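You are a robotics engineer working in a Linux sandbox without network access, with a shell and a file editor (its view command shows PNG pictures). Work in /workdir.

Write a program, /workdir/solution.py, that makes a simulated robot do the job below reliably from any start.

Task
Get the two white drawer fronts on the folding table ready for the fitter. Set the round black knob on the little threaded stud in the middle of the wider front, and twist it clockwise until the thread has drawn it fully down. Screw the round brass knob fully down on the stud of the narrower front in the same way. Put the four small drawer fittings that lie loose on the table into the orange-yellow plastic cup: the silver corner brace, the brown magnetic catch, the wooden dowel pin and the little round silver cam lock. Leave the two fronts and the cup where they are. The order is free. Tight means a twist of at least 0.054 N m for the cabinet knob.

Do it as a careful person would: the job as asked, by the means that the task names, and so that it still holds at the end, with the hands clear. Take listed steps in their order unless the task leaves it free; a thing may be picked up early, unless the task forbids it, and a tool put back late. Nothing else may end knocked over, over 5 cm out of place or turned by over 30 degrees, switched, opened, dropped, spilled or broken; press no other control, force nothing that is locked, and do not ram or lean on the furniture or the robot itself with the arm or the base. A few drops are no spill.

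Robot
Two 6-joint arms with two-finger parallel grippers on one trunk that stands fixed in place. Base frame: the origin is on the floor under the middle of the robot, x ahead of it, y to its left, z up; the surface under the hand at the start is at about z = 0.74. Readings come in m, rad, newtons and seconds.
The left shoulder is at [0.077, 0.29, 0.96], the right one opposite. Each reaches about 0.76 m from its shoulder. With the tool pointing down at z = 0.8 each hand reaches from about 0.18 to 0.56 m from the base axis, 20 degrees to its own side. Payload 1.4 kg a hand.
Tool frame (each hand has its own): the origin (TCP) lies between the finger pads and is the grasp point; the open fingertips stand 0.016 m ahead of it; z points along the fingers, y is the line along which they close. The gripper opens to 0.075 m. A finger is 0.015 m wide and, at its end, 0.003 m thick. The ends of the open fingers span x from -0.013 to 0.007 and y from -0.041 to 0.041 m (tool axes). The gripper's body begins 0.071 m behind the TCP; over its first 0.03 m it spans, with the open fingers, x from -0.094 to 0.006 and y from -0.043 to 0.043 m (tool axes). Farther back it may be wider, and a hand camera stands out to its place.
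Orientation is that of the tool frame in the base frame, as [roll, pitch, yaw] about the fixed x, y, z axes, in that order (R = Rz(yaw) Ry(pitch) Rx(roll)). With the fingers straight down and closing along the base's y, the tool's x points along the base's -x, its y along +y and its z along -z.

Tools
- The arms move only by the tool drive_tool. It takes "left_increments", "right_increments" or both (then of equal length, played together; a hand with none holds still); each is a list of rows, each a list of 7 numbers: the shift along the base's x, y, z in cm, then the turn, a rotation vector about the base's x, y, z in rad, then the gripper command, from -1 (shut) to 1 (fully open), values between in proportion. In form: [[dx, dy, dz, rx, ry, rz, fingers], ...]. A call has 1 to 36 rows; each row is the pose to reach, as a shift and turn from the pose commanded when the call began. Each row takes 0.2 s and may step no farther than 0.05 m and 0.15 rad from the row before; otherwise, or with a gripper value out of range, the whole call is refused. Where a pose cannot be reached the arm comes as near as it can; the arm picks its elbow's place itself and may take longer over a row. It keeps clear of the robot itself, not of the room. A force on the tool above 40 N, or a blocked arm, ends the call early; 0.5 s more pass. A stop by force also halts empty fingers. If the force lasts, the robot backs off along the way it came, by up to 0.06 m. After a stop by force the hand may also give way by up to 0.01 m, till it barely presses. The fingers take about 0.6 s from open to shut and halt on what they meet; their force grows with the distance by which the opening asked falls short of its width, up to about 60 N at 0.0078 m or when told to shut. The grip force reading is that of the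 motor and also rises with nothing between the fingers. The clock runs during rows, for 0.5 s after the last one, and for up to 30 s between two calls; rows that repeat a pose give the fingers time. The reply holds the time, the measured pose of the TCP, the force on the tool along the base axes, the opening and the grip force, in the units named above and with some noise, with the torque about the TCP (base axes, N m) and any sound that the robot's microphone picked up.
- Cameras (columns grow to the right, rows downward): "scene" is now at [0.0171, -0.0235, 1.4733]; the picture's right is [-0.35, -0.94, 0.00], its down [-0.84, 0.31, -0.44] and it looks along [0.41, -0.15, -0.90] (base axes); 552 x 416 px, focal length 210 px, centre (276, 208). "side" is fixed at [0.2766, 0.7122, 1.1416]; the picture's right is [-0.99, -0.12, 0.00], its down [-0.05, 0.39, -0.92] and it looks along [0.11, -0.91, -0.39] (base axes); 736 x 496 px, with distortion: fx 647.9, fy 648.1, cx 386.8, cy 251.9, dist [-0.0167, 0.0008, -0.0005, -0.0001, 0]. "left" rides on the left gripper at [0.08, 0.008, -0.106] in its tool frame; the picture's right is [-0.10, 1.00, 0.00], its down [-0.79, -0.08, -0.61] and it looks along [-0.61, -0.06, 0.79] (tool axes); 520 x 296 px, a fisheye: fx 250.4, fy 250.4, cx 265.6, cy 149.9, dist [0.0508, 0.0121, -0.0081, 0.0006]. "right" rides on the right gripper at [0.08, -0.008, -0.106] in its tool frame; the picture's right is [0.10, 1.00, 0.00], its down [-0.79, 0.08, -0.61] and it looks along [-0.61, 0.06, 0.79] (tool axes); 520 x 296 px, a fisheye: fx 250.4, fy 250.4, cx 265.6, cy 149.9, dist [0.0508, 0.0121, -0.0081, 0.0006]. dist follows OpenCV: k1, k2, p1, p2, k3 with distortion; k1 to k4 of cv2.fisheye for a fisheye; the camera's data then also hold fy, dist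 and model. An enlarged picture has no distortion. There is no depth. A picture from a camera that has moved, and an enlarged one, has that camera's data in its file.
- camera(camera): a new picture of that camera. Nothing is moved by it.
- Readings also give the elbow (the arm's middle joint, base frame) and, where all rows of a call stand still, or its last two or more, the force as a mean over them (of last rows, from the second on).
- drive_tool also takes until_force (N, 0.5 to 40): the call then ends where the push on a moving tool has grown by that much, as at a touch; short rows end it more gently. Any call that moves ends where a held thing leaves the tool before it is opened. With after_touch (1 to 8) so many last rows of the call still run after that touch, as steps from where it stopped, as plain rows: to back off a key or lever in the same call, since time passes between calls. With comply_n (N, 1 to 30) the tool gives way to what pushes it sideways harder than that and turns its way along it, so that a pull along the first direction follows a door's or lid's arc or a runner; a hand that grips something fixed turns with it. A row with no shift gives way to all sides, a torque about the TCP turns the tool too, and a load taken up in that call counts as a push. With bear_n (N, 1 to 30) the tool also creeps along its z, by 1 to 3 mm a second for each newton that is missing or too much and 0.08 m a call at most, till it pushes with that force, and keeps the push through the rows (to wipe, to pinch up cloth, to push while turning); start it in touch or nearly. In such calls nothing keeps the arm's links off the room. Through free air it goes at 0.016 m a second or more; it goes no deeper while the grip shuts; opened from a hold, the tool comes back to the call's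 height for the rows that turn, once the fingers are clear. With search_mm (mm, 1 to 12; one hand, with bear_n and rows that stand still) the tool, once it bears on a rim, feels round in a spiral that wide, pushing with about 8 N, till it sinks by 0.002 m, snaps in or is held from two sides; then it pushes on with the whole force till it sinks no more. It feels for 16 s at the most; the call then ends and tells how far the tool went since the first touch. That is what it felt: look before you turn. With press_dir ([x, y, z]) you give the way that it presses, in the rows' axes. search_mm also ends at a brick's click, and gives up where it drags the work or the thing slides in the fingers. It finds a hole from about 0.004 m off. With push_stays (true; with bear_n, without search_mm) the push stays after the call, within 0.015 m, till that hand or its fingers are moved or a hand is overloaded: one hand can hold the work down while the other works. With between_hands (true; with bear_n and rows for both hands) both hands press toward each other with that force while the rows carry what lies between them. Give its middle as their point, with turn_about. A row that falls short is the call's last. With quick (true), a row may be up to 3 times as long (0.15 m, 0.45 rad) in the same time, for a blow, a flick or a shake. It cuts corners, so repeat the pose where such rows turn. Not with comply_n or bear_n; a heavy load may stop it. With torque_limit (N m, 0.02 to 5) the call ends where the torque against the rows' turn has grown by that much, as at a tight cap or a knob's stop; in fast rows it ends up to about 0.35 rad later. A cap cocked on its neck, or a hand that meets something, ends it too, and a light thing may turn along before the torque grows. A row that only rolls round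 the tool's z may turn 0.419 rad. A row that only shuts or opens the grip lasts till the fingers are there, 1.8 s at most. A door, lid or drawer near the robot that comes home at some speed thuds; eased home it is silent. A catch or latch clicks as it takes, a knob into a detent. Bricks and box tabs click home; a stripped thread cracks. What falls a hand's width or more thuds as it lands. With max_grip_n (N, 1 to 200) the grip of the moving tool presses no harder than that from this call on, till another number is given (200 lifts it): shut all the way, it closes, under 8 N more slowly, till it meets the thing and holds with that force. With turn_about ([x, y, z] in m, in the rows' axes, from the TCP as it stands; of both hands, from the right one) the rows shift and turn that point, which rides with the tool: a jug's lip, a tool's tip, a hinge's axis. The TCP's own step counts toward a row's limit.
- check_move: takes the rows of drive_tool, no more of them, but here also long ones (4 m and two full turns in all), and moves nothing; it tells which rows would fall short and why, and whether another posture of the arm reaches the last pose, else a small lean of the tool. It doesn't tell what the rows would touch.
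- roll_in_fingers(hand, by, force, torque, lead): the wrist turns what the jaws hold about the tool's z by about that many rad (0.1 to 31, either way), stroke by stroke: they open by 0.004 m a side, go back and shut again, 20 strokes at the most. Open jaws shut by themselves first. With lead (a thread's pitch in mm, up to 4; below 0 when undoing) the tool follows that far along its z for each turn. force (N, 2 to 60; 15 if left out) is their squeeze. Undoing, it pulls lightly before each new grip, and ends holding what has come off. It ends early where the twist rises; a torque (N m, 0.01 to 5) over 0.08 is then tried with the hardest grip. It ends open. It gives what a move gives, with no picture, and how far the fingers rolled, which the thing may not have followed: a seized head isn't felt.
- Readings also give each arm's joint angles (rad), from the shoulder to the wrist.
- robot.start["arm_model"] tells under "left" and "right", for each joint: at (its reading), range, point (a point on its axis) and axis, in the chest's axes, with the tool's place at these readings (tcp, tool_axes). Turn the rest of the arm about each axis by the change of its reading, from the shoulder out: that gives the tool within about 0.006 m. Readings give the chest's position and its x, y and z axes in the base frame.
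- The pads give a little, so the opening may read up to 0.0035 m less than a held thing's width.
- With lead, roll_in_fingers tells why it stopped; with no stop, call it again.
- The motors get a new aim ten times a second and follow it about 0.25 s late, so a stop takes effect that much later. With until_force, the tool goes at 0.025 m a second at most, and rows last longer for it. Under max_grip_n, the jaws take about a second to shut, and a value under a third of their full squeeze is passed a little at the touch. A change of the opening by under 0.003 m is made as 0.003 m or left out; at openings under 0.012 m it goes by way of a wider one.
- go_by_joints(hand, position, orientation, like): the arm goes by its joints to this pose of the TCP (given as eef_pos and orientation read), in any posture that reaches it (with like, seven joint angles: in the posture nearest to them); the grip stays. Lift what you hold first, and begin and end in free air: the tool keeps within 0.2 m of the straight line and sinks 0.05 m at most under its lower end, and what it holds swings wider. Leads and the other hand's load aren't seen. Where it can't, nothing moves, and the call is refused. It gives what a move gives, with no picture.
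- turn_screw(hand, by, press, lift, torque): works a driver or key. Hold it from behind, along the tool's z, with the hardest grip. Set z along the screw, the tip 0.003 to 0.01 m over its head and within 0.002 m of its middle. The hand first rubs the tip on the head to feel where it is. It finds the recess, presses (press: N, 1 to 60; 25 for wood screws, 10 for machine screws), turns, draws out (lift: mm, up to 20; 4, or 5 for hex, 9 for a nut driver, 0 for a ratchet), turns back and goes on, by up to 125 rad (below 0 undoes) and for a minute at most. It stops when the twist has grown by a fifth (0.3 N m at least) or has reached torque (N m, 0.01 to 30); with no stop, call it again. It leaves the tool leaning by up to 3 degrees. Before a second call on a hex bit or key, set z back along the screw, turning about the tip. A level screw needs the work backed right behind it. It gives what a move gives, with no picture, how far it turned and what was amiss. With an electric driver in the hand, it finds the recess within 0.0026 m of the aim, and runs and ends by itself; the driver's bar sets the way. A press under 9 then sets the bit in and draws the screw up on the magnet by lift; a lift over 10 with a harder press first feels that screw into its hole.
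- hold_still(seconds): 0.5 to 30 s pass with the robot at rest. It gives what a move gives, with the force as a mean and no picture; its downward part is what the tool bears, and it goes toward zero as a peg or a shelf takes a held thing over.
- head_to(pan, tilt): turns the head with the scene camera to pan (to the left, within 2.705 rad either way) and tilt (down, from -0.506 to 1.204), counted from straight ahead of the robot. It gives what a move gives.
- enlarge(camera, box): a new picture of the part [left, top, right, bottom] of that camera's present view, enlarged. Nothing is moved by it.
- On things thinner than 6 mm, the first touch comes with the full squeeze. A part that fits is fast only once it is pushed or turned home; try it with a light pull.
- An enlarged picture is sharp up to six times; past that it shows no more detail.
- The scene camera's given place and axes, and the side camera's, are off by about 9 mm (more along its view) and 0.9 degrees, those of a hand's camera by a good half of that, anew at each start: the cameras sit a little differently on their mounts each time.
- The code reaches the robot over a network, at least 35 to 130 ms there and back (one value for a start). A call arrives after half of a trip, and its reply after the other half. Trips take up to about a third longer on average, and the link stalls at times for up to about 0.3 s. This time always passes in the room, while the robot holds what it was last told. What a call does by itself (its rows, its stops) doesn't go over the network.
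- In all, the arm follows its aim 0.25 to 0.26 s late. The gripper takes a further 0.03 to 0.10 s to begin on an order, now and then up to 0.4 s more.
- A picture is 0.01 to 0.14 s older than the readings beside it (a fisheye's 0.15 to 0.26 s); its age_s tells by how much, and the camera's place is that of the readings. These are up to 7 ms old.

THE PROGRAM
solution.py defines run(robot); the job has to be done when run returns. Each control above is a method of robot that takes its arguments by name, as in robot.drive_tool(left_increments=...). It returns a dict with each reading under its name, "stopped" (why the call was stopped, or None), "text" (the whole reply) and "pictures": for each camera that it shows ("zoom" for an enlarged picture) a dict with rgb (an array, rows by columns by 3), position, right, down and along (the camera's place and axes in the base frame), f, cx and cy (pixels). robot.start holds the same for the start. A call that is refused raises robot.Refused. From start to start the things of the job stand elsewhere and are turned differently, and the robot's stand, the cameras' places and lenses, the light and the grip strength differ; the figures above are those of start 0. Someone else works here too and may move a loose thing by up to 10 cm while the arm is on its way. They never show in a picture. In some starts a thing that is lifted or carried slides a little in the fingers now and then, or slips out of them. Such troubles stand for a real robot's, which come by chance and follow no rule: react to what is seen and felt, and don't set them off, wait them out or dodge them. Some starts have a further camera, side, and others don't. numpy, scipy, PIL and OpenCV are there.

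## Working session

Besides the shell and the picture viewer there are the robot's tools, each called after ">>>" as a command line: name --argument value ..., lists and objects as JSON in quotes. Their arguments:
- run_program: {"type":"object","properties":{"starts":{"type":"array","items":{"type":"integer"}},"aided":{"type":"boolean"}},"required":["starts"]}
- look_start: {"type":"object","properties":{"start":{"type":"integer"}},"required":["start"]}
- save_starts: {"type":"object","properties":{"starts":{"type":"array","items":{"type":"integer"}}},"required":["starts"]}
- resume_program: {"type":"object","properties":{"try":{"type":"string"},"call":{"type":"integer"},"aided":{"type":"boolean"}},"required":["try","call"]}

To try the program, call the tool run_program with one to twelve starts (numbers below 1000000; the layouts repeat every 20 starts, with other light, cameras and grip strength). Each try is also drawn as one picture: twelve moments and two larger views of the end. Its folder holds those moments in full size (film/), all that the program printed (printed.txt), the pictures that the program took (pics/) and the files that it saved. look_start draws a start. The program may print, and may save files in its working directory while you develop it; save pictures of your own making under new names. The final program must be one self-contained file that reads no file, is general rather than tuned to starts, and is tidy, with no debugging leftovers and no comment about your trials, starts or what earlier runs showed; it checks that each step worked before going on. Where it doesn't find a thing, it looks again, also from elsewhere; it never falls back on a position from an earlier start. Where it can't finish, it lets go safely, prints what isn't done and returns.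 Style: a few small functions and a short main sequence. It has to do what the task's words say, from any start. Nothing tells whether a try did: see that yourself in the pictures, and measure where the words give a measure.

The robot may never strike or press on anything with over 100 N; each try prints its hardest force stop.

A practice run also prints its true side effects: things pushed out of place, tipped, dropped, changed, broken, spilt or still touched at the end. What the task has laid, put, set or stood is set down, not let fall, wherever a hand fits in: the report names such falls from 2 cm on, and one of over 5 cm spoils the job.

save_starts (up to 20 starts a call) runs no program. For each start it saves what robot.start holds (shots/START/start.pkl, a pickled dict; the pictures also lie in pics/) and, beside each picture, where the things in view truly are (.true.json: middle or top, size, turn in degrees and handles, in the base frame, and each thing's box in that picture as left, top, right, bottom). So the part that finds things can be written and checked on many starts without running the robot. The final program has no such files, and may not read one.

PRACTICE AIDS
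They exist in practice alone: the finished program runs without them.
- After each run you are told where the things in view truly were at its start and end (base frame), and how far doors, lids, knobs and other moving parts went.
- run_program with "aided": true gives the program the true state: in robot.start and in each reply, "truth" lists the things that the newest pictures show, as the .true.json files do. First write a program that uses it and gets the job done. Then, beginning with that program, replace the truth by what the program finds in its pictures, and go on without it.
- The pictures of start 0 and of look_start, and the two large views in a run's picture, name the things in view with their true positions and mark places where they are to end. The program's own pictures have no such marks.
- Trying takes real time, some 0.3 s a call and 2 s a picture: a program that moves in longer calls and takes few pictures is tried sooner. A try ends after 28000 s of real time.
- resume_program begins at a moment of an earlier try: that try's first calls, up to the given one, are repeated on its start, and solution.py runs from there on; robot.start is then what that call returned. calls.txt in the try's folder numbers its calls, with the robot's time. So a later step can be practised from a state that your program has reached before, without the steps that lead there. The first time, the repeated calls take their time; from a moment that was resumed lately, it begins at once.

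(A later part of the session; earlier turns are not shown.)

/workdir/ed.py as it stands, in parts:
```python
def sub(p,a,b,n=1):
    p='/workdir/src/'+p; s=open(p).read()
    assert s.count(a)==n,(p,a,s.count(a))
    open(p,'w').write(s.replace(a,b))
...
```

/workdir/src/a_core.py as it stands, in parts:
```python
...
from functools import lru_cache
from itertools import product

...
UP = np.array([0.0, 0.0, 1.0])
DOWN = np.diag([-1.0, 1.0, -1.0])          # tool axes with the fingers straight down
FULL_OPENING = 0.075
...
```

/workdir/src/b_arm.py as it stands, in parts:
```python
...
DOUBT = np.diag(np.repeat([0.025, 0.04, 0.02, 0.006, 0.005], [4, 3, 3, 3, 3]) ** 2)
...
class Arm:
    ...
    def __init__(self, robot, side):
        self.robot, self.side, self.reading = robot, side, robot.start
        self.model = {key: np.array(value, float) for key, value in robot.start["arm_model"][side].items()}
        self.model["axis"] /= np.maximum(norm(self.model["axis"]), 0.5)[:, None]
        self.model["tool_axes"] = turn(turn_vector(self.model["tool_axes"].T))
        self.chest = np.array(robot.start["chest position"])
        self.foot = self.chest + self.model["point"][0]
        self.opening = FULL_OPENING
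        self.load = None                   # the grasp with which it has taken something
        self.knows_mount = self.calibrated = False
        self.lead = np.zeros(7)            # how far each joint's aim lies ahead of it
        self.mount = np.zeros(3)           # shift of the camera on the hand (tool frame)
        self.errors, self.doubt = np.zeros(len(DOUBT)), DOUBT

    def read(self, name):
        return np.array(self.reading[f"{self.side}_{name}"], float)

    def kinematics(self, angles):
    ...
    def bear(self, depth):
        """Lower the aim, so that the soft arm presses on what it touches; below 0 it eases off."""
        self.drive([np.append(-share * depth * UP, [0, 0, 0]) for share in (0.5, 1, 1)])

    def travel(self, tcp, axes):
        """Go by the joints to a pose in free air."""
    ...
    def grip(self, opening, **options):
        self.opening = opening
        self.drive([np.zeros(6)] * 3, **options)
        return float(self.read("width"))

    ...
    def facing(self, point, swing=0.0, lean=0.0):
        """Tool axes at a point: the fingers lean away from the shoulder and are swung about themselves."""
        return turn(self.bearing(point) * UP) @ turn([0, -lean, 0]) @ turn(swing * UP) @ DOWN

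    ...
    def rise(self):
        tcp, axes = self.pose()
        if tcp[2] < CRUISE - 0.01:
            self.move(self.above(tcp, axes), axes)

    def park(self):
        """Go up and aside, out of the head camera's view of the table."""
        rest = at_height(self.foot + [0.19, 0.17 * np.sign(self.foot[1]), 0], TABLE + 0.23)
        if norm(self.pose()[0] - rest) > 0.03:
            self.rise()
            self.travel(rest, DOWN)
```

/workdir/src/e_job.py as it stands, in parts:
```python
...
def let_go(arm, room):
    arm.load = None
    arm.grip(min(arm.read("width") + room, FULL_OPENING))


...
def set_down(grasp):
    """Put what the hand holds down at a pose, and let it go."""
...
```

```bash
cd /workdir && sed -n 120,217p src/a_core.py
```

```text
    @property
    def round(self):
        return np.isclose(*self.size[:2])

    def shifted(self, change):
        return Thing(self.name, self.place + [change[0], change[1], 0], self.yaw + change[2])

    def to_world(self, points):
        return np.asarray(points) @ turn(self.yaw * UP).T + self.place

    def outside(self, points):
        """How far points lie outside the thing's sides, seen from above."""
        return (abs((points - self.place) @ turn(self.yaw * UP)) - self.size / 2)[..., :2].max(-1)

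    def distance(self, points):
        """From points to the thing's box, or to the cup's wall; below 0 within."""
        local = (points - self.place) @ turn(self.yaw * UP)
        if self.name != "cup":
            gaps = np.where(UP, local - self.size, abs(local) - self.size / 2)
            return norm(np.maximum(gaps, 0)) + np.minimum(gaps.max(-1), 0)
        wall = np.array([self.size[0] / 2 - CUP_FLOOR_RADIUS, self.size[2]])
        section = np.stack([norm(local[..., :2]) - CUP_FLOOR_RADIUS, local[..., 2]], -1)
        away = section - np.clip(section @ wall / (wall @ wall), 0, 1)[..., None] * wall
        return np.where((away[..., 0] < 0) & (local[..., 2] < wall[1]), -norm(away), norm(away))


def rim(fronts):
    """Points along the edges of the fronts' faces, and the edges' directions (anticlockwise)."""
    unit_corners = np.array([[-0.5, -0.5, 1], [0.5, -0.5, 1], [0.5, 0.5, 1], [-0.5, 0.5, 1]])
    corners = np.array([front.to_world(unit_corners * (front.size - BEVELS)) for front in fronts])
    sides = (np.roll(corners, -1, 1) - corners).reshape(-1, 1, 3)
    points = corners.reshape(-1, 1, 3) + np.linspace(0.04, 0.96, 40)[:, None] * sides
    return points.reshape(-1, 3), np.repeat(unit(sides[:, 0]), 40, 0)


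def white_edges(view, points, directions, reach, twist):
    """Where the white face ends near these rim points: pixels, outward normals and which were seen.

    The lower edge of a front's side is told from the upper one by the dimmer white within it."""
    pixels = view.pixels(points, twist)
    along = unit(view.pixels(points + 1e-3 * directions, twist) - pixels)
    normals = np.column_stack([-along[:, 1], along[:, 0]])
    half_side = np.maximum(((view.pixels(points - (FACE - TABLE) / 2 * UP, twist) - pixels) * normals).sum(1), 4)
    offsets = np.arange(-reach - 3, reach + 3.1, 0.5)
    lines = pixels[:, None] + offsets[:, None] * normals[:, None]
    white, within = (sample(view.rgb.min(2), at) for at in (lines, lines - (half_side[:, None] * normals)[:, None]))
    free = ndimage.minimum_filter1d(sample(view.free, lines), 13, axis=1) > 0.99
    drop = -ndimage.gaussian_filter1d(white, 1.6, axis=1, order=1) * free
    response = drop * white * within ** 2 / (white.max(1)[:, None] + 1) ** 4
    shifts, heights = peak_offsets(response[:, 5:-5], offsets[5:-5])
    return pixels + shifts[:, None] * normals, normals, (heights > 0.012) & free[:, len(offsets) // 2]


def fit_fronts(view, fronts, camera_play, front_play, reach=36):
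    """Move the camera and the fronts, each within its play (m, rad), till the edges agree with the picture.

    Gives the camera's twist, its covariance and the fronts as moved."""
    spread = np.concatenate([np.repeat(camera_play, 3), np.tile(np.repeat(front_play, [2, 1]), len(fronts))])
    changes = np.zeros(len(spread))

    def moved(trial):
        return [front.shifted(change) for front, change in zip(fronts, trial[6:].reshape(-1, 3))]

    def misfit(trial):
        gaps = ((view.pixels(rim(moved(trial))[0], trial[:6]) - edges) * normals).sum(1)
        return np.append(gaps[seen], trial / spread)

    for search in np.geomspace(reach, 3, 6):
        edges, normals, seen = white_edges(view, *rim(moved(changes)), search, changes[:6])
        fit = least_squares(misfit, changes, loss="cauchy", f_scale=max(search / 6, 0.7), x_scale=spread, xtol=1e-4)
        changes = fit.x
    in_sight = (sample(view.free, view.pixels(rim(moved(changes))[0], changes[:6])) > 0.99).sum()
    if (abs(fit.fun[:seen.sum()]) < 1.2).sum() < max(0.65 * in_sight, 20):
        raise Trouble("the front's edges are not where they were")
    return changes[:6], np.linalg.inv(fit.jac.T @ fit.jac + np.diag(spread ** -2.0))[:6, :6], moved(changes)


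def fingertip_pixels(view, expected):
    """The two dark fingertips against a white front, near where they are expected."""
    grey, tips = view.rgb.mean(2), []
    across = unit(expected[1] - expected[0])
    ahead = np.array([across[1], -across[0]])
    steps = np.arange(-80, 80, 0.25)
    for guess in expected:
        grid = guess + steps[:, None, None] * ahead + steps[None, :, None] * across
        patch = sample(grey, np.clip(grid, 0, len(grey) - 1))
        dark, light = np.percentile(patch, [1, 75])
        labels, _ = ndimage.label(patch < (dark + light) / 2)
        if dark > 0.6 * light or not labels[0].any():
            raise Trouble("the fingertips do not stand out")
        finger = labels == np.bincount(labels[0][labels[0] > 0]).argmax()
        end = np.nonzero(finger.any(1))[0].max()
        if not 30 < end < len(steps) - 5 or finger[end - 20].sum() > 100:
            raise Trouble("the fingertips do not stand out")
        tips.append(guess + steps[end] * ahead + steps[finger[end - 20]].mean() * across)
    return np.array(tips)
```

```bash
cd /workdir && cat src/e_job.py | head -260
```

```text
# ---------------------------------------------------------------- the steps

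def calibrate(arm, fronts):
    """Learn the arm's errors from views of both fronts, and the first time the camera's mount."""
    front, other = sorted(fronts, key=lambda front: norm(front.place - arm.foot))
    middle = at_height(front.place, FACE)
    short = middle + 0.14 * at_height(arm.foot - middle, 0)
    arm.errors, arm.doubt = np.zeros(len(DOUBT)), DOUBT
    arm.grip(FULL_OPENING)
    arm.travel(short + 0.16 * UP, arm.facing(middle, 0, 0.25))
    arm.learn_errors(front)
    if not arm.knows_mount:
        across = front.yaw + np.pi / 2 + np.pi * np.round((arm.bearing(middle) - front.yaw) / np.pi - 0.5)
        axes = turn(across * UP) @ DOWN
        arm.move(middle - axes @ [-0.04, 0, 0.055], axes)
        arm.learn_mount()
        log('mount', arm.side, mm(arm.mount))  #dev
        arm.doubt = DOUBT
    for height, swing, lean in ((0.11, 0.8, 0), (0.11, -0.8, 0), (0.1, 0, 0), (0.16, 0, 0.45)):
        arm.travel(short + height * UP, arm.facing(middle, swing, lean))
        arm.learn_errors(front, reach=24)
    arm.overlook(other.place)
    arm.learn_errors(other, (0.003, 0.03))
    arm.knows_mount = arm.calibrated = True


def touch_down(arm, tcp, axes, deepest):
    """Sink to a pose and on till the hand is held up. Gives how far above the pose that is."""
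    for depth in np.arange(0.001, deepest, 0.003):
        arm.move(tcp - depth * UP, axes, stride=0.003)
        height = arm.pose()[0][2] - tcp[2]
        state(arm, f'  down {mm(depth)} {mm(height)}')  #dev
        if height + depth > 0.0017:
            arm.bear(0.002 - height - depth)
            return height
    raise Trouble("the hand has touched nothing")


def holds(grasp):
    return grasp.width - 0.005 < grasp.arm.read("width") < grasp.width + 0.002


def check_held(grasp):
    if not holds(grasp):
        raise Trouble("it is not in the fingers")


def close_on(grasp):
    grasp.arm.grip(0, max_grip_n=GRIP_FORCE)
    state(grasp.arm, '  gripped')  #dev
    check_held(grasp)


def let_go(arm, room):
    arm.load = None
    arm.grip(min(arm.read("width") + room, FULL_OPENING))


def pick_low(grasp):
    """Take a thing with the fingertips on what it lies on."""
    arm = grasp.arm
    arm.grip(grasp.opening)
    for height, go in ((HOVER, arm.travel), (0.03, arm.move)):
        go(grasp.tcp + height * UP, grasp.axes)
        view = arm.look(LOOK_BOX)
        keep(grasp.thing.name, view, arm.robot)  #dev
        grasp.adjust_to(spot(view, grasp.thing))
    arm.settle(grasp.tcp + 0.016 * UP, grasp.axes, within=0.0015)
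    height = touch_down(arm, grasp.tcp, grasp.axes, 0.016)
    if height > 0.014:
        raise Trouble("the fingertips do not get down beside it")
    sight = grasp.thing.middle - view.place
    grasp.adjust_to(replace(grasp.thing, place=grasp.thing.place + sight * height / sight[2]))
    log('  touch', mm(height), 'lean', dg(np.arccos(-grasp.axes[2, 2])), 'off', mm(grasp.tcp - arm.pose()[0]))  #dev
    if norm(grasp.tcp - arm.pose()[0]) > 0.0035:
        arm.move(grasp.tcp + 0.008 * UP, grasp.axes)
        touch_down(arm, grasp.tcp, grasp.axes, 0.008)
    close_on(grasp)


def set_down(grasp):
    """Put what the hand holds down at a pose, and let it go."""
    arm = grasp.arm
    arm.rise()
    arm.travel(grasp.tcp + HOVER * UP, grasp.axes)
    arm.move(grasp.tcp + 0.025 * UP, grasp.axes)
    touch_down(arm, grasp.tcp, grasp.axes, 0.016)
    let_go(arm, 0.016)
    arm.move(grasp.tcp + 0.04 * UP, grasp.axes)
    arm.rise()


def lower(arm, z):
    """Sink in short steps to a height, or till the hand or its load rests on something."""
    height, stalls = arm.pose()[0][2] - z, 0
    while stalls < 5 and height > 0.002 + 0.005 * stalls:
        arm.bear(0.004)
        before, height = height, arm.pose()[0][2] - z
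        stalls = stalls + 1 if before - height < 0.001 else 0
        state(arm, f'  in cup {mm(arm.pose()[0] - arm.goal)}')  #dev


def put_in_cup(job, name):
    cup = job.things["cup"]
    grasp = job.take(job.look_at(name), job.arms, fitting_grasps, cup)
    arm = grasp.arm
    release = plan_release(grasp, cup, job.fronts, job.filled)
    back = 0.1 * max(np.arccos(-release.axes[2, 2]) - 0.3, 0) * unit(arm.foot - release.tcp)
    arm.travel(arm.above(release.tcp + back, release.axes), release.axes)
    view = arm.look()
    keep('cup', view, arm.robot)  #dev
    check_held(grasp)
    place, _ = fit_round(view, spot(view, cup, 0.04, 0.25), np.eye(3), (0.01, 0.01, 0.006, 0, 0))
    if abs(place[2] - TABLE) > 0.016:
        raise Trouble("the cup is not where it was")
    release = plan_release(grasp, Thing("cup", place), job.fronts, job.filled)
    log('  release lean', dg(np.arccos(-release.axes[2, 2])), 'low', mm((release.tcp + grasp.held() @ release.axes.T)[:, 2].min() - place[2]), 'cup', mm(place), mm(cup.place), 'room', mm(abs(Thing('cup', place).distance(release.tcp + hand_points(grasp.width + RELEASE_ROOM) @ release.axes.T)).min()))  #dev
    arm.move(release.tcp + CUP_ENTRY * UP, release.axes)
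    arm.settle(release.tcp + 0.045 * UP, release.axes, within=0.002)
    arm.goal = release.tcp  #dev
    lower(arm, release.tcp[2])
    put = arm.pose()[0] + underside(grasp.held() @ release.axes.T) - place
    if put[2] > 0.042:
        raise Trouble("the hand does not get into the cup")
    arm.look(); tell(arm.robot, place, '  ')  #dev
    let_go(arm, RELEASE_ROOM)
    job.filled.append(put)
    arm.move(release.tcp + CUP_ENTRY * UP, release.axes)
    arm.rise()
    del job.things[name]


def see_knob(arm, knob, reach=0.006):
    """A standing knob just under the hand."""
    view = arm.look(NEAR_BOX)
    keep(knob.name, view, arm.robot)  #dev
    foot, _ = fit_round(view, spot(view, knob, reach), np.eye(3), (0.005, 0.005, 0.004, 0.008, 0.008))
    if foot[2] < knob.place[2] - 0.011:
        raise Trouble("it does not stand on its foot")
    return Thing(knob.name, foot)


def pick_knob(grasp):
    """Take a standing knob by its head, on the tool's axis."""
    arm = grasp.arm
    arm.grip(grasp.opening)
    arm.travel(grasp.tcp + HOVER * UP, grasp.axes)
    grasp.adjust_to(spot(arm.look(LOOK_BOX), grasp.thing))
    arm.move(grasp.tcp + 0.02 * UP, grasp.axes)
    grasp.adjust_to(see_knob(arm, grasp.thing))
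    arm.settle(grasp.tcp, grasp.axes)
    grasp.adjust_to(see_knob(arm, grasp.thing))
    if norm((grasp.tcp - arm.pose()[0]) * [1, 1, 0.4]) > 0.0012:
        arm.settle(grasp.tcp, grasp.axes)
    close_on(grasp)


def fetch(job, name, screwer):
    """The knob, standing near the screwing arm; one that has fallen over or lies too far is stood on its front."""
    front = job.things[FRONT_OF[name]]
    for arms in (job.arms, *[[screwer]] * 5):
        knob = job.look_at(name)
        if not knob.tilt and norm((knob.place - screwer.foot)[:2]) < 0.475:
            return knob
        grasp = job.take(knob, arms, fetching_grasps, front)
        grasp.arm.overlook(front.place)
        landing = plan_landing(grasp, grasp.arm.learn_errors(front, LOOSE), screwer, job.things)
        log('  landing', mm(landing.thing.place), dg(landing.thing.tilt), 'z', dg(landing.axes[:2, 2]))  #dev
        check_held(grasp)
        set_down(landing)
        grasp.arm.look(); tell(job.robot, landing.thing.place, '  landed')  #dev
        job.things[name] = landing.thing
    raise Trouble("it does not get to stand")


def twist(arm, pivot, angle, lead=LEAD, step=0.08, **options):
    """Turn the hand about an upright axis, clockwise if the angle is above 0. Gives how far it has turned."""
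    tcp, axes = arm.pose()
    angles = angle * np.append(np.linspace(0, 1, int(abs(angle) / step) + 2)[1:], 1)
    arm.follow(arm.path_through([(pivot + turn(-a * UP) @ (tcp - pivot) - a * lead * UP, turn(-a * UP) @ axes)
                                 for a in angles]), **options)
    short = turn_vector(arm.pose()[1] @ axes.T @ turn(angle * UP))[2]
    return angle - (short if short > -1 else short + 2 * np.pi)


def held_knob(grasp, view):
    """The foot and the upright axis of the knob in the fingers."""
    check_held(grasp)
    tcp, axes = grasp.arm.pose()
    knob = spot(view, Thing(grasp.thing.name, tcp + axes @ [0, 0, KNOB_GRIP]), 0.007)
    foot, knob_axes = fit_round(view, knob, axes @ DOWN, (0.004, 0.002, 0.004, 0.015, 0.1))
    log('  in hand', mm((foot - tcp) @ axes), dg((axes.T @ knob_axes)[:2, 2]), 'tcp', mm(tcp))  #dev
    return foot, knob_axes[:, 2]


def set_on_stud(grasp, front, swing):
    """Stand the held knob upright on its stud. Gives the stud's place."""
    arm, above = grasp.arm, at_height(front.place, FACE + 0.075)
    arm.travel(above, arm.facing(above, swing))
    stud = arm.learn_errors(front, LOOSE).place + front.size * UP
    arm.settle(stud + 0.062 * UP, arm.facing(stud, swing), within=0.001)
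    view = arm.look(NEAR_BOX)
    keep('stud', view, arm.robot, pose=arm.pose())  #dev
    tell(arm.robot, stud, f'  stud {mm(stud)}')  #dev
    stud = spot(view, Thing("stud", stud), 0.004, 0.2).place
    foot, upright = held_knob(grasp, view)
    for _ in range(5):
        tcp, axes = arm.pose()
        righting = turn(np.cross(upright, UP))
        tcp, axes = stud + STUD_HEIGHT * UP + righting @ (tcp - foot), righting @ axes
        arm.settle(tcp + 0.005 * UP, axes, within=0.0005)
        foot, upright = held_knob(grasp, arm.look(NEAR_BOX))
        tell(arm.robot, stud, f'  over {mm(foot - stud)}')  #dev
        if norm((foot - stud)[:2]) < 0.0015:
            touch_down(arm, tcp, axes, 0.008)
            check_held(grasp)
            return stud
    raise Trouble("the knob does not stay over the stud")


def see_on_stud(arm, name, front):
    """The front, the foot of the knob on its stud and the gap between them."""
    front = arm.learn_errors(front, LOOSE)
    foot = see_knob(arm, Thing(name, at_height(front.place, FACE + STUD_HEIGHT / 2)), 0.012).place
    gap = foot[2] - front.place[2] - front.size[2]
    tell(arm.robot, foot, f'  gap {mm(gap)} foot {mm(foot)} front {mm(front.place)} {dg(front.yaw)}')  #dev
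    return Thing(front.name, at_height(foot, TABLE), front.yaw), foot, gap


def swing_back(arm, swing):
    """Let the knob go and swing the hand back round it."""
    arm.grip(KNOB_OPENING)
    tcp, axes = arm.pose()
    back = arm.facing(tcp).T @ axes
    twist(arm, tcp, np.arctan2(-back[1, 0], back[0, 0]) - swing, lead=0, step=0.12)


def tighten(arm, front, foot, room):
    """Turn in small steps till the front turns along or the fingers slip: either takes well over the twist asked.

    Gives whether the knob is tight, and how far the hand has turned."""
    before, turned, torques = arm.learn_errors(front, LOOSE).yaw, 0.0, [0.0] * 8
    for _ in range(int(room / FINE_TURN)):
        turned += twist(arm, foot, FINE_TURN)
        along = before - arm.learn_errors(front, LOOSE).yaw
        torques.append(arm.read("wrist_torque")[2])
        tell(arm.robot, foot, f'    fine {turned:.2f} along {dg(along)} T {arm.read("wrist_torque")} F {arm.read("force")}')  #dev
        if along > (0.022 if torques[-1] > 0.18 else 0.04) or torques[-1] > MOST_TORQUE:
            return True, turned
    return np.median(torques[-8:]) > SLIP_TORQUE, turned


def run_down(job, arm, name, swings):
    """Turn the knob on its stud, stroke by stroke, till it is seated and tight."""
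    front, stroke = job.things[FRONT_OF[name]], swings[0] - swings[1] - 0.05
    for _ in range(int(18 / stroke) + 2):
        swing_back(arm, swings[0])
        front, foot, gap = see_on_stud(arm, name, front)
        log('  to turn', round(job.to_turn[name], 2), round(gap / LEAD, 2))  #dev
        if gap < job.to_turn[name] * LEAD - 0.0035:
```

```bash
cd /workdir && sed -n 261,470p src/e_job.py; cat mk.sh; cat src/dev_log.py
```

```text
            del job.to_turn[name]
            raise Trouble("the thread has not taken")
        to_turn = np.clip(job.to_turn[name], gap / LEAD - 1.8, gap / LEAD + 1.5)
        grasp = Grasp(arm, Thing(name, foot), foot + KNOB_GRIP * UP, arm.facing(foot, swings[0]), KNOB_WIDTH, KNOB_OPENING)
        arm.settle(grasp.tcp, grasp.axes, within=0.0007)
        close_on(grasp)
        arm.bear(PRESS)
        turned = twist(arm, foot, min(stroke, to_turn - 0.15), torque_limit=0.05) if to_turn > 0.25 else 0
        job.to_turn[name], tight = to_turn - turned, False
        state(arm, f'  stroke {turned:.2f}')  #dev
        if turned < stroke - 0.1 and job.to_turn[name] < 1.5:
            tight, turned = tighten(arm, front, foot, min(stroke - turned, 1.0))
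            job.to_turn[name] -= turned
        arm.bear(-PRESS)
        if tight:
            arm.grip(KNOB_OPENING)
            front, _, gap = see_on_stud(arm, name, front)
            if gap < 0.003:
                return
    raise Trouble("the knob does not get tight")


def screw_on(job, name):
    front = job.things[FRONT_OF[name]]
    stud = at_height(front.place, FACE)
    arm = min(job.arms, key=lambda arm: norm(stud - arm.foot))
    if name in job.to_turn and norm((job.things[name].place - stud)[:2]) < 0.02:
        swings = swing_range(job.ready(arm), stud)
        arm.grip(KNOB_OPENING)
        for height, go in ((0.1, arm.travel), (0.055, arm.move)):
            go(stud + height * UP, arm.facing(stud, swings[0]))
    else:
        grasp, swings = job.take(fetch(job, name, arm), [arm], screwing_grasps, front), swing_range(arm, stud)
        log('  swings', swings)  #dev
        stud = set_on_stud(grasp, front, swings[0])
        arm.bear(PRESS)
        arm.load, job.things[name], job.to_turn[name] = None, Thing(name, stud), STUD_HEIGHT / LEAD
        arm.look(NEAR_BOX); tell(arm.robot, stud, '  pressed'); state(arm, '  pressed')  #dev
        job.to_turn[name] -= twist(arm, stud, swings[0] - swings[1] - 0.1)
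        arm.look(NEAR_BOX); tell(arm.robot, stud, '  turned'); state(arm, '  turned')  #dev
        arm.bear(-PRESS)
    run_down(job, arm, name, swings)
    arm.rise()


def withdraw(arm):
    """Put back what the hand still holds, open it and take it out of the way."""
    with suppress(Trouble, arm.robot.Refused):
        if arm.load and holds(arm.load):
            set_down(arm.load)
    with suppress(Trouble, arm.robot.Refused):
        let_go(arm, 0.016)
        arm.park()
    arm.calibrated = False


class Job:
    """What is known of the table, and what is left to do."""

    def __init__(self, robot):
        self.robot, self.arms = robot, [Arm(robot, "left"), Arm(robot, "right")]
        self.to_do, self.failures = [*FITTINGS, *FRONT_OF], Counter()
        self.things, self.fronts, self.first_views = {}, [], []
        self.lifted, self.missed = [], []  # things as they lay when they were taken, or tried in vain
        self.filled = []                   # where in the cup fittings were put
        self.to_turn = {}                  # for each knob on its stud, how far it should still turn

    def at_hand(self):
        """What is in sight and not done, in order; what has failed twice waits for the others."""
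        names = [name for name in (*FITTINGS, *FRONT_OF) if name in self.things and name in (*FITTINGS, *self.to_do)]
        return sorted((name for name in names if self.failures[name] < TRIES), key=lambda name: self.failures[name] // 2)

    def missing(self):
        return [name for name in self.to_do if name not in self.things and self.failures[name] < TRIES]

    def ready(self, arm):
        """Get the other arm out of the way, and this one calibrated."""
        for other in self.arms:
            if other is not arm:
                other.park()
        if not arm.calibrated:
            calibrate(arm, self.fronts)
        return arm

    def look_at(self, name):
        """A thing as last seen or, if it has been handled and so may have fallen, as a hand camera shows it now."""
        thing = self.things[name]
        if not self.failures[name] and all(other.name != name for other in self.lifted):
            return thing
        arm = self.ready(min(self.arms, key=lambda arm: norm(thing.place - arm.foot)))
        arm.overlook(thing.place, CRUISE)
        view = mute_fronts(arm.look(LOOK_BOX), self.fronts)
        keep('look ' + name, view, self.robot)  #dev
        if in_cup(view, thing, self.things["cup"]):
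            return thing
        found = [pair for tilt in postures(name) for pair in candidates([view], name, [thing.place], 0.04, 1, tilt)]
        log('  look', name, [(round(s, 2), *mm(t.place).round().astype(int).tolist(), round(np.degrees(t.yaw)), round(np.degrees(t.tilt))) for s, t in found]); tell(self.robot, thing.place, '   ')  #dev
        score, seen = max(found, key=lambda pair: pair[0], default=(0, thing))
        if score < 0.33:
            self.missed.append(thing)
            raise Trouble("it is not where it was")
        if score > 0.55:
            self.missed = [other for other in self.missed if other.name != name]
        return resting(view, seen, self.fronts)

    def take(self, thing, arms, grasps, goal):
        """Pick a thing up, with the arm and the grasp that best take it to a goal. Gives the grasp."""
        grasp = plan_grasp(arms, grasps, thing, goal.place, self.things)
        if not grasp.arm.calibrated:
            self.ready(grasp.arm)
            return self.take(thing, arms, grasps, goal)
        log('  grasp', grasp.arm.side, mm(grasp.tcp), 'z', dg(grasp.axes[:2, 2]), 'y', dg(grasp.axes[:, 1]), mm(grasp.opening), 'tilt', dg(thing.tilt))  #dev
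        self.ready(grasp.arm)
        self.missed.append(thing)
        (pick_knob if grasps is screwing_grasps else pick_low)(grasp)
        self.lifted.append(self.missed.pop())
        grasp.arm.load = grasp
        grasp.arm.rise()
        check_held(grasp)
        return grasp

    def doubt(self, thing):
        """What tells against a match: it was tried in vain, or it was there before the real thing was moved."""
        def here(others):
            return [other for other in others if other.name == thing.name and norm(other.place - thing.place) < 0.03]

        moved = thing.tilt or any(other.name == thing.name for other in self.lifted)
        if moved and not here(self.lifted + self.missed):
            return max(refine(self.first_views, thing, 0.008, yaw_step(thing))[0] - 0.3, 0)
        return 0.12 * len(here(self.missed))

    def search(self, views, names, spots):
        """Add the named things that these views show to the known ones, the clearest first."""
        found = []
        for name in names:
            may_have_fallen = name in self.to_do and self.failures[name]
            for tilt in postures(name) if may_have_fallen else [0]:
                for score, thing in candidates(views, name, spots, 0.05, 8, tilt):
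                    view = best_view(views, thing.place)
                    thing = resting(view, thing, self.fronts)
                    near = any(norm((thing.place - arm.foot)[:2]) < 0.72 for arm in self.arms)
                    if name == "cup" or near and not in_cup(view, thing, self.things["cup"]):
                        found.append((score - self.doubt(thing), thing))
        for score, thing in sorted(found, key=lambda pair: -pair[0]):
            least = 0.42 - 0.035 * min(self.failures[thing.name], 2)
            least = least if thing.name in self.to_do else SURE_SCORES.get(thing.name, 0.42)
            if score > least and all(other.distance(thing.middle) > 0.004 for other in self.things.values()):
                self.things.setdefault(thing.name, thing)
        for name in names: log('  found', name, [(round(s, 2), *mm(t.place).round().astype(int).tolist(), round(np.degrees(t.yaw)), *([f't{np.degrees(t.tilt):.0f}'] if t.tilt else []), *('*' if t is self.things.get(name) else '')) for s, t in sorted(found, key=lambda p: -p[0]) if t.name == name][:4])  #dev

    def survey(self, pan):
        """Find with the head camera what is on the table, and so also that the fittings done have left it."""
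        for arm in self.arms:
            arm.park()
        self.fronts, tiles, middle = head_views(self.robot, pan)
        self.things, self.first_views = {front.name: front for front in self.fronts}, self.first_views or tiles
        spots = grid(middle, 0.09, (7, 9))
        self.search(tiles, ["cup"], spots)
        if "cup" not in self.things:
            raise Trouble("the cup is not in sight")
        self.search(tiles, [*FITTINGS, *FRONT_OF], spots)
        for name in self.to_turn:
            self.things.setdefault(name, Thing(name, at_height(self.things[FRONT_OF[name]].place, FACE)))

    def look_closer(self):
        """Look for what is missing with the hand cameras: where it was last taken, round the cup and the fronts.

        What is not found so is to be looked at once more where it was last tried."""
        lost = {thing.name: thing for thing in self.lifted if thing.name in self.missing()}
        for thing, arm in product((*lost.values(), self.things["cup"], *self.fronts), self.arms):
            if self.missing() and abs(arm.bearing(thing.place)) < 1.1:
                self.ready(arm).overlook(thing.place)
                view = mute_fronts(arm.look(), self.fronts)
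                keep('closer', view, arm.robot)  #dev
                self.search([view], self.missing(), grid(thing.place, 0.09, (5, 5)))
        self.things.update({thing.name: thing for thing in self.missed if thing.name in self.missing()})
        self.failures.update(self.missing())


def run(robot):
    robot = Spy(robot); t0 = time.time()  #dev
    job = Job(robot)
    for pan in (0, 0, 0.15, -0.15) * 4:
        name = "survey"
        try:
            job.survey(pan)
            job.look_closer()
            if not job.at_hand() and not job.missing():
                break
            for name in job.at_hand():
                log('==', name, robot.n, round(time.time() - t0), max(a.reading['time'] for a in job.arms))  #dev
                (put_in_cup if name in FITTINGS else screw_on)(job, name)
                job.to_do = [other for other in job.to_do if other != name]
        except (Trouble, ValueError, robot.Refused) as trouble:
            print(f"{name}: {trouble}")
            log('TROUBLE', name, trouble, robot.n)  #dev
            job.failures[name] += 1
            for arm in job.arms:
                withdraw(arm)
        finally:  #dev
            dump(robot)  #dev
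    for arm in job.arms:
        withdraw(arm)
    print(f"Not done: {', '.join(job.to_do)}." if job.to_do else "Done.")
    log('END', job.to_do, round(time.time() - t0))  #dev
#!/bin/bash
# mk.sh [final | extra.py]
cd /workdir/src
if [ "$1" = final ]; then cat a_core.py b_arm.py c_see.py d_plan.py e_job.py | grep -v '#dev$' > ../solution.py
else cat a_core.py b_arm.py c_see.py d_plan.py dev_log.py e_job.py $1 > ../solution.py; fi
python3 -m py_compile ../solution.py && wc -l ../solution.py

import pickle, time
np.set_printoptions(suppress=True,linewidth=200,precision=4)
_F=open('dev.txt','w')
def log(*a): print(*a,file=_F,flush=True)
def mm(v): return (np.asarray(v)*1000).round(1)
def dg(v): return np.degrees(v).round(1)
class Spy:
    def __init__(s,r):
        s.r=r; s.start=r.start; s.Refused=r.Refused; s.truth={}; s.n=0; s.note(r.start)
    def note(s,o):
        s.seen=o.get('truth') or []
        for t in s.seen: s.truth[t['name']]=t
    def __getattr__(s,k):
        def f(**kw):
            o=getattr(s.r,k)(**kw); s.n+=1; s.note(o)
            if o.get('stopped'): log('   #',s.n,k,'STOP',o['stopped'][:110])
            extra={a:b for a,b in o.items() if not a.startswith(('left','right','chest','head')) and a not in('stopped','text','time','truth','pictures','taken') and k!='enlarge' and not a.startswith('stopped')}
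            if extra: log('   #',s.n,k,extra)
            return o
        return f
def tell(robot,near,tag=''):
    log(tag,'#',robot.n,[(t['name'][:6],t['centre'],t['yaw'],t['tilt'],t['foot_top_z'][0]) for t in robot.seen if norm(np.array(t['centre'][:2])-near[:2])<0.04])
def state(arm,tag):
    p,R=arm.pose(); log(tag,'#',arm.robot.n,'t',arm.reading['time'],'tcp',mm(p),'z',dg(R[:2,2]),'j6',arm.read('joint angles')[6],'F',arm.read('force'),'T',arm.read('wrist_torque'),'w',arm.read('width'),arm.read('gripper_force'))
DATA=[]
def keep(tag,v,robot,**more):
    if tag=='calib': return
    DATA.append(dict(tag=tag,n=robot.n,png=cv2.imencode('.jpg',v.rgb.astype(np.uint8),[cv2.IMWRITE_JPEG_QUALITY,97,cv2.IMWRITE_JPEG_SAMPLING_FACTOR,cv2.IMWRITE_JPEG_SAMPLING_FACTOR_444])[1],free=cv2.imencode('.png',(v.free>0).astype(np.uint8))[1],f=v.f,centre=v.centre,place=v.place,axes=v.axes,truth=robot.seen,known=dict(robot.truth),meta=getattr(v,'meta',None),**more))
def dump(robot):
    pickle.dump(DATA,open('data.pkl','wb')); pickle.dump({k:v for k,v in robot.start.items() if k!='pictures'},open('start.pkl','wb'))
```

```bash
cd /workdir && cat ed.py && cp -r src src_old8 && python3 - <<'E'
from ed import *
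sub('src/b_arm.py','''        self.errors, self.doubt = np.zeros(len(DOUBT)), DOUBT

    def read''','''        self.errors, self.doubt = np.zeros(len(DOUBT)), DOUBT
        self.trusted = self.errors         # the errors as of the last whole calibration
        self.first_swings = cycle((0, 0.4, -0.4))

    def read''')
sub('src/b_arm.py','''            self.rise()
            self.travel(rest, DOWN)''','''            try:
                self.rise()
            except Trouble:
                self.bear(-0.06)
            self.travel(rest, DOWN)''')
sub('src/a_core.py','from itertools import product','from itertools import cycle, product')
sub('src/e_job.py','''    arm.errors, arm.doubt = np.zeros(len(DOUBT)), DOUBT
    arm.grip(FULL_OPENING)
    arm.travel(short + 0.16 * UP, arm.facing(middle, 0, 0.25))''','''    arm.doubt = DOUBT
    arm.grip(FULL_OPENING)
    arm.travel(short + 0.16 * UP, arm.facing(middle, next(arm.first_swings), 0.25))''')
sub('src/e_job.py','''    arm.knows_mount = arm.calibrated = True''','''    arm.trusted, arm.knows_mount, arm.calibrated = arm.errors, True, True''')
sub('src/e_job.py','''            set_down(arm.load)
    with suppress(Trouble, arm.robot.Refused):
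        let_go(arm, 0.016)
        arm.park()
    arm.calibrated = False
''','''            set_down(arm.load)
    arm.errors, arm.calibrated = arm.trusted, False
    with suppress(Trouble, arm.robot.Refused):
        let_go(arm, 0.016)
        arm.park()
''')
E
grep -h -B1 "^mount" runs/0{17,19,21}_*/dev.txt | head -20; for f in runs/0{17,19,21}_*/dev.txt; do grep -B2 "^mount" $f | grep surprise; done | awk '{print $2}' | sort -n | tr '\n' ' '
```

```text
def sub(p,a,b,n=1):
    p='/workdir/src/'+p; s=open(p).read()
    assert s.count(a)==n,(p,a,s.count(a))
    open(p,'w').write(s.replace(a,b))
def between(p,a,b,new):
    p='/workdir/src/'+p; s=open(p).read(); i=s.index(a); j=s.index(b,i) if b else len(s); open(p,'w').write(s[:i]+new+s[j:])
   learn [11.7 -1.4  3.8] [ 1.3  0.8 -2.3] rest [ 0.2 -0.2  0.2] [ 0.1  0.1 -0. ]
mount left [ 0.6 -2.9 -1.1]
--
   learn [ 5.1 -4.7  6.5] [-0.9  3.2 -2.1] rest [0.1 0.2 0.1] [-0.   0.1 -0. ]
mount right [-1.5  1.1 -1.6]
--
   learn [-20.2  -6.6  -0.4] [-0.2 -2.5 -3.2] rest [-0.2  0.2 -0.1] [-0.  -0.1 -0.1]
mount left [ 6.1  0.7 -2. ]
--
   learn [-15.  -13.6  -2.4] [-0.5 -0.7  2. ] rest [-0.1 -0.2 -0.1] [ 0. -0.  0.]
mount right [1.6 3.2 3. ]
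--
   learn [10.4  8.8  3.4] [ 3.7  4.  -3.2] rest [ 0.3 -0.6  0.4] [ 0.1  0.2 -0. ]
mount left [ 1.3 -7.   3.9]
--
   learn [ 0.6  5.4 -4.2] [-1.1 -1.7 -1.3] rest [0.  0.1 0. ] [-0. -0. -0.]
mount right [-0.2 -1.4  4.6]
--
   learn [ 2.1 -0.7 -4.6] [ 1.2 -1.6  1.5] rest [-0.  -0.1  0. ] [ 0. -0.  0.]
mount left [-7.5  0.5  8.1]
0.2 0.5 0.5 0.5 0.5 0.6 0.6 0.7 0.7 0.7 0.8 0.8 0.8 1.0 1.0 1.1 1.1 1.1 1.2 1.3 1.3 1.3 1.4 1.4 1.5 1.5 1.5 1.7 1.7 1.7 1.7 1.7 1.8 1.8 1.9 1.9 2.1 2.2 2.3 2.4 2.5 2.7 2.8 2.9 3.0 3.0 3.0 3.4 3.5 3.5 3.6 3.6 3.7 3.8 3.8 4.1 4.1 4.5 4.6 4.9 5.1 5.1 5.3 5.6 5.6 6.0 6.1 6.6 6.8 7.8 7.9 Traceback (most recent call last):
  File "<stdin>", line 2, in <module>
  File "/workdir/ed.py", line 2, in sub
    p='/workdir/src/'+p; s=open(p).read()
                           ~~~~^^^
FileNotFoundError: [Errno 2] No such file or directory: '/workdir/src/src/b_arm.py'
```

```bash
cd /workdir && cat src/c_see.py
```

```text
# ---------------------------------------------------------------- finding things by their outlines

def block(xs, ys, zs):
    return np.array(list(product(xs, ys, zs))) / 1000


def lathe(*profile):
    """Points of a round body from (radius, height) pairs in mm."""
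    angles = np.linspace(0, 2 * np.pi, 32, endpoint=False)
    return np.array([(r * np.cos(a), r * np.sin(a), z) for r, z in profile for a in angles]) / 1000


# The convex pieces of each thing as it stands.
SHAPES = {"catch": [block((-22, 22), (-6.5, 6.5), (0, 13))],
          "dowel": [lathe((4.7, -20), (4.7, 20))[:, ::-1] + 0.005 * UP],
          "brace": [block((-20, 20), (-8, 8), (0, 3)), block((-20, -17), (-8, 8), (0, 24))],
          "cam lock": [lathe((7.5, 0), (7.5, 12)), lathe((7.5, 0)), lathe((7.5, 12)),
                       block((-5, 5), (-0.9, 0.9), (12.1,))],
          "black knob": [lathe((8, 0), (6, 5)), lathe((5.7, 5), (5.7, 14)),
                         lathe((5.7, 14), (11.7, 16.5), (15.5, 18.8), (15.5, 25), (11.7, 27.5))],
          "cup": [lathe((38, 0), (54, 61)), lathe((54, 61))],
          "stud": [lathe((1.9, 0), (1.9, 7.3))]}
SHAPES["brass knob"] = SHAPES["black knob"]
SHAPES.update({name: [block((-0.5, 0.5), (-0.5, 0.5), (1,)) * SIZES[name] * 1000] for name in FRONT_OF.values()})
YAW_STEPS = {"wide front": 6, "narrow front": 6, "catch": 12, "dowel": 12, "brace": 12, "cam lock": 60}
FALLEN = {"brace": (90, -90), "cam lock": (90,), **dict.fromkeys(FRONT_OF, (68, 102, 180))}    # tilts after a fall
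SURE_SCORES = {"dowel": 0.78, "cam lock": 0.5, "catch": 0.62, "brace": 0.62}   # above what clutter gets
# Ranges of brightness, red over green and green over blue, as logarithms against the surroundings.
TINTS = {"catch": ((-2.0, 0.7), (0.08, 0.6), (-0.05, 0.3)), "dowel": ((-1.2, 1.3), (0.0, 0.3), (0.12, 0.6)),
         "brace": ((-1.7, 2.0), (-0.25, 0.08), (-0.35, 0.1)), "cam lock": ((-1.7, 1.5), (-0.25, 0.08), (-0.35, 0.1)),
         "black knob": ((-3.5, -0.2), (-0.3, 0.15), (-0.4, 0.15)), "brass knob": ((-2.5, 1.5), (0.0, 0.6), (0.3, 3.0)),
         "cup": ((-2.5, 1.0), (0.2, 1.2), (0.5, 3.0)), "stud": ((-2.0, 0.5), (-0.3, 0.3), (-0.3, 0.3))}
TINTS.update({name: ((0.1, 3.0), (-0.2, 0.2), (-0.25, 0.25)) for name in FRONT_OF.values()})


def frame(thing):
    """Origin and axes of a thing's shape."""
    axes = turn(thing.yaw * UP) @ turn([thing.tilt, 0, 0])
    lowest = (np.vstack(SHAPES[thing.name]) @ axes[2]).min() if thing.tilt else 0
    return thing.place - at_height(axes[:, 2] * SIZES[thing.name][2] / 2, lowest), axes


def postures(name):
    return np.radians([0, *FALLEN.get(name, ())])


def yaw_step(thing):
    return np.radians(15 if thing.tilt % np.pi else YAW_STEPS.get(thing.name, 0))


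def close_up(view, point, half, scale):
    """The view turned to face a point, with so many pixels to each side and `scale` m to a pixel."""
    near = copy.copy(view)
    sight = unit(point - view.place)
    right = unit(np.cross(view.axes[:, 1], sight))
    near.axes = np.column_stack([right, np.cross(sight, right), sight])
    near.f, near.centre = norm(point - view.place) / scale, np.array([half, half], float)
    lenses = [np.array([[v.f, 0, v.centre[0]], [0, v.f, v.centre[1]], [0, 0, 1]]) for v in (near, view)]
    warp, size = lenses[0] @ near.axes.T @ view.axes @ np.linalg.inv(lenses[1]), (2 * half + 1,) * 2
    near.rgb = cv2.warpPerspective(view.rgb, warp, size, flags=cv2.INTER_CUBIC, borderMode=cv2.BORDER_REPLICATE)
    near.free = cv2.warpPerspective(view.free, warp, size, flags=cv2.INTER_NEAREST)
    return near


def log_colours(view, blur):
    return cv2.GaussianBlur(np.log(np.maximum(view.rgb, 0) + 10), (0, 0), blur)


def edge_field(view):
    """Cosine and sine of twice the direction across each edge; short where there is no sharp edge."""
    logs = log_colours(view, 0.8)
    slopes = cv2.Sobel(logs, cv2.CV_32F, 1, 0) + 1j * cv2.Sobel(logs, cv2.CV_32F, 0, 1)
    power = (abs(slopes) ** 2).mean(2)
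    field = (slopes ** 2).mean(2) / (power + 6 * np.median(power[view.free > 0]) + 0.012) * view.free
    return np.dstack([field.real, field.imag]).astype(np.float32)


def tints(logs):
    return np.dstack([logs.mean(2), logs[..., 0] - logs[..., 1], logs[..., 1] - logs[..., 2]])


def tint_fits(near, view, name, blur):
    """Where a close-up has a thing's colour, measured against the usual colour of the whole view."""
    usual = np.median(tints(np.log(view.rgb[::16, ::16] + 10))[view.free[::16, ::16] > 0], 0)
    low, high = np.array(TINTS[name]).T + usual
    seen = tints(log_colours(near, blur))
    fits = ((seen > low) & (seen < high)).all(2) & (near.free > 0)
    return ndimage.maximum_filter(fits, int(blur * 25)) if name == "cup" else fits


def outline(view, pieces, silhouette=False):
    """Pixels a step apart on the visible outlines of convex pieces, their outward normals and their pieces."""
    hulls = [cv2.convexHull(view.pixels(piece).astype(np.float32))[:, 0].astype(float) for piece in pieces]
    sides = [np.roll(hull, -1, 0) - hull for hull in hulls]
    outward = [unit(side[:, ::-1] * [1, -1]) for side in sides]
    rows = []
    for number, side in enumerate(sides):
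        ends = np.cumsum(norm(side))
        steps = np.arange(0, ends[-1] - 1e-6)
        k = np.searchsorted(ends, steps)
        pixels = hulls[number][k] + unit(side[k]) * (steps - ends[k] + norm(side[k]))[:, None]
        shown = np.ones(len(k), bool)
        for other in set(range(0 if silhouette else number, len(pieces))) - {number}:
            shown &= (((pixels[:, None] - hulls[other]) * outward[other]).sum(2) > 0.7).any(1)
        rows.append(np.column_stack([pixels, outward[number][k], np.full(len(k), number)])[shown])
    rows = np.vstack(rows)
    return rows[:, :2], rows[:, 2:4], rows[:, 4].astype(int)


def stencil(view, thing, half, middle, stretch):
    """The edge field that a thing should give; with a stretch, edges that run on past its ends count against it."""
    origin, axes = frame(thing)
    shape = SHAPES[thing.name]
    pieces = sorted(shape, key=lambda piece: piece.mean(0) @ axes.T @ (view.place - origin))
    layers = [(1, pieces), (1, shape[:1]), (-1, [shape[0] * [stretch, 1, 1]])]
    pattern = np.zeros((2 * half + 1, 2 * half + 1), complex)
    for sign, layer in layers[:3 if stretch > 1 else 1]:
        pixels, normals, _ = outline(view, [piece @ axes.T + origin for piece in layer])
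        columns, rows = np.clip(np.rint(pixels - middle).astype(int) + half, 0, 2 * half).T
        np.add.at(pattern, (rows, columns), sign * (normals @ [1, 1j]) ** 2)
        if layer is pieces:
            length = len(pixels) * (1.1 if stretch > 1 else 1)
    return np.dstack([pattern.real, pattern.imag]).astype(np.float32) / length


def match(view, thing, reach, yaws, stretch=1.0):
    """The best (score, thing) within reach of a thing's place, over these yaws."""
    middle = thing.place + thing.size * UP * 0.6
    scale = max(norm(middle - view.place) / view.f * 0.75, norm(thing.size) / 100)
    span, half = int(reach / scale) + 1, int(norm(thing.size) * 0.62 * stretch / scale) + 3
    near, best = close_up(view, middle, half + span, scale), (0.0, thing)
    if near.free.mean() < 0.1:
        return best
    shifts = near.on_level(np.indices((2 * span + 1,) * 2).T + half, middle[2]) - middle
    allowed = tint_fits(near, view, thing.name, 0.002 / scale)[half:-half, half:-half] & (norm(shifts) < 1.5 * reach)
    if not allowed.any():
        return best
    field = edge_field(near)
    for yaw in yaws:
        trial = replace(thing, yaw=yaw)
        pattern = stencil(near, trial, half, near.centre, stretch)
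        _, score, _, at = cv2.minMaxLoc(cv2.matchTemplate(field, pattern, cv2.TM_CCORR) * allowed)
        if score > best[0]:
            best = score, replace(trial, place=thing.place + shifts[at[::-1]])
    return best


def best_view(views, place):
    return min(views, key=lambda view: abs(view.pixels(place) / view.rgb.shape[1::-1] - 0.5).max())


def refine(views, thing, reach, swing, stretch=1.0):
    """The best (score, thing) close to a thing's place and yaw."""
    for share in (1, 0.3):
        yaws = thing.yaw + share * swing * np.linspace(-1, 1, 7 if swing else 1)
        score, thing = match(best_view(views, thing.place), thing, share * reach, yaws, stretch)
    return score, thing


def candidates(views, name, spots, reach, count=1, tilt=0.0):
    """(score, thing) for the best matches around these spots, best first."""
    things = [Thing(name, spot, 0.0, tilt) for spot in spots]
    step, (length, breadth, _) = yaw_step(things[0]), things[0].size
    yaws = np.arange(0, np.pi * (2 if name == "brace" or tilt else 1), step / 2) if step else [0]
    found = sorted((match(best_view(views, thing.place), thing, reach, yaws) for thing in things),
                   key=lambda pair: -pair[0])
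    stretch = 1.6 if length > 2.4 * breadth else 1.0
    found = [refine(views, thing, reach / 6, step, stretch) for score, thing in found[:count + 2] if score > 0.2]
    return sorted(found, key=lambda pair: -pair[0])[:count]


def grid(middle, step, counts):
    offsets = product(*(np.arange(count) - (count - 1) / 2 for count in counts), [0])
    return middle + step * np.array(list(offsets))


def spot(view, thing, reach=0.025, least=0.3):
    """The thing as a hand camera sees it, near where it is expected."""
    score, seen = refine([view], thing, reach, yaw_step(thing))
    log('   spot', thing.name, round(score, 2), mm(seen.place - thing.place)[:2], dg(seen.yaw))  #dev
    if score < least:
        raise Trouble(f"the {thing.name} is not where it was")
    return seen


def mute_fronts(view, fronts):
    """Play down the fronts' edges in a view, as their corners would pass for a fitting."""
    pixels = np.indices(view.free.shape[::-1]).T
    for front in fronts:
        upper, lower = (front.outside(view.on_level(pixels, z)) for z in (FACE, TABLE))
        view.free[(abs(upper) < 0.003) | (abs(lower) < 0.003) & (upper > 0)] *= 0.3
    return view


def resting(view, thing, fronts):
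    """The thing as it is seen: on a front's face if it shows over one, else on the table."""
    raised, low = (at_height(view.on_level(view.pixels(thing.middle), z + thing.size[2] / 2), z) for z in (FACE, TABLE))
    return replace(thing, place=raised if any(front.outside(raised) < -0.006 for front in fronts) else low)


def in_cup(view, thing, cup):
    """Whether a thing shows within the cup's outline, so that it is in the cup or hidden by it."""
    hull = cv2.convexHull(view.pixels(SHAPES["cup"][0] + cup.place).astype(np.float32))
    return cv2.pointPolygonTest(hull, view.pixels(thing.middle).tolist(), False) > 0


def fit_round(view, thing, axes, play):
    """Place and axes of a knob or the cup, fitted to its outline within a play (three shifts, two tilts).

    Both show less blue than what lies behind them."""
    shape = SHAPES[thing.name][:1] if thing.name == "cup" else SHAPES[thing.name]
    pivot = thing.size * UP * 0.8
    middle, play = thing.place + axes @ pivot, np.array(play)
    near = close_up(view, middle, 110, thing.size[0] / 140)

    def posed(change):
        turned = axes @ turn([*(change * play)[3:], 0])
        return middle + axes @ (change * play)[:3] - turned @ pivot, turned

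    def pieces(change):
        place, turned = posed(change)
        return [piece @ turned.T + place for piece in shape]

    def misfit(change):
        extents = np.array([(near.pixels(piece) @ normals.T).max(0) for piece in pieces(change)])
        gaps = extents[owners, np.arange(len(owners))] - (pixels * normals).sum(1) - shifts
        return np.append(gaps[seen] / 2, change)

    change = np.zeros(5)
    for reach in (14, 8, 5, 3):
        pixels, normals, owners = outline(near, pieces(change), silhouette=True)
        offsets = np.arange(-reach - 3, reach + 3.1, 0.5)
        lines = pixels[:, None] + offsets[:, None] * normals[:, None]
        blue = sample(near.rgb[..., 2], lines)
        free = ndimage.minimum_filter1d(sample(near.free, lines), 9, axis=1) > 0.99
        rise = ndimage.gaussian_filter1d(np.sqrt(np.maximum(blue, 0) + 10), 2, axis=1, order=1) * free
        shifts, heights = peak_offsets(rise[:, 5:-5], offsets[5:-5])
        seen = (heights > 0.04) & free[:, len(offsets) // 2]
        fit = least_squares(misfit, change, loss="cauchy", f_scale=reach / 6, xtol=1e-4)
        change = fit.x
    share = (abs(fit.fun[:-5]) < 1).sum() / max(free[:, len(offsets) // 2].sum(), 100)
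    log('   round', thing.name, mm((change * play)[:3]), dg((change * play)[3:]), round(share, 2))  #dev
    if share < 0.5:
        raise Trouble(f"the {thing.name} does not look as it should")
    return posed(change)


def head_views(robot, pan):
    """The two fronts as the head camera sees them, sharp views of the table round them, and its middle."""
    def enlarged(sight, angle):
        size = np.array(whole.rgb.shape[1::-1])
        half = size * min(angle * whole.f / size[0], 0.5)
        pixel = np.clip(whole.centre + sight * whole.f, half, size - half)
        box = [int(v) for v in (*(pixel - half), *(pixel + half))]
        return View(robot.enlarge(camera="scene", box=box)["pictures"]["zoom"])

    robot.head_to(pan=pan, tilt=1.05)
    whole = View(robot.start["pictures"]["scene"])
    view = enlarged(np.zeros(2), 0.66)
    middle = view.on_level(view.centre, TABLE)
    fronts = [candidates([view], name, grid(middle, 0.16, (3, 5)), 0.09, 4) for name in FRONT_OF.values()]
    log('fronts', [(round(s, 2), *mm(t.place).tolist(), dg(t.yaw).item()) for f in fronts for s, t in f])  #dev
    keep('wide', view, robot)  #dev
    pairs = [(first * second, wide, narrow) for (first, wide), (second, narrow) in product(*fronts)
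             if min(first, second) > 0.45 and wide.distance(narrow.place) > 0.05]
    if not pairs:
        raise Trouble("the fronts are not in sight")
    twist, _, fronts = fit_fronts(view, max(pairs, key=lambda pair: pair[0])[1:], (0.007, 0.012), (0.02, 0.05), 14)
    middle = (fronts[0].place + fronts[1].place) / 2 + [0.04, 0, 0]
    sight = (view.pixels(middle) - view.centre) / view.f
    tiles = [enlarged(sight + offset, 0.3) for offset in product((-0.245, 0.245), (-0.17, 0.17))]
    for tile in tiles:
        tile.nudge(twist)
        mute_fronts(tile, fronts)
        keep('tile', tile, robot)  #dev
    return fronts, tiles, middle
```

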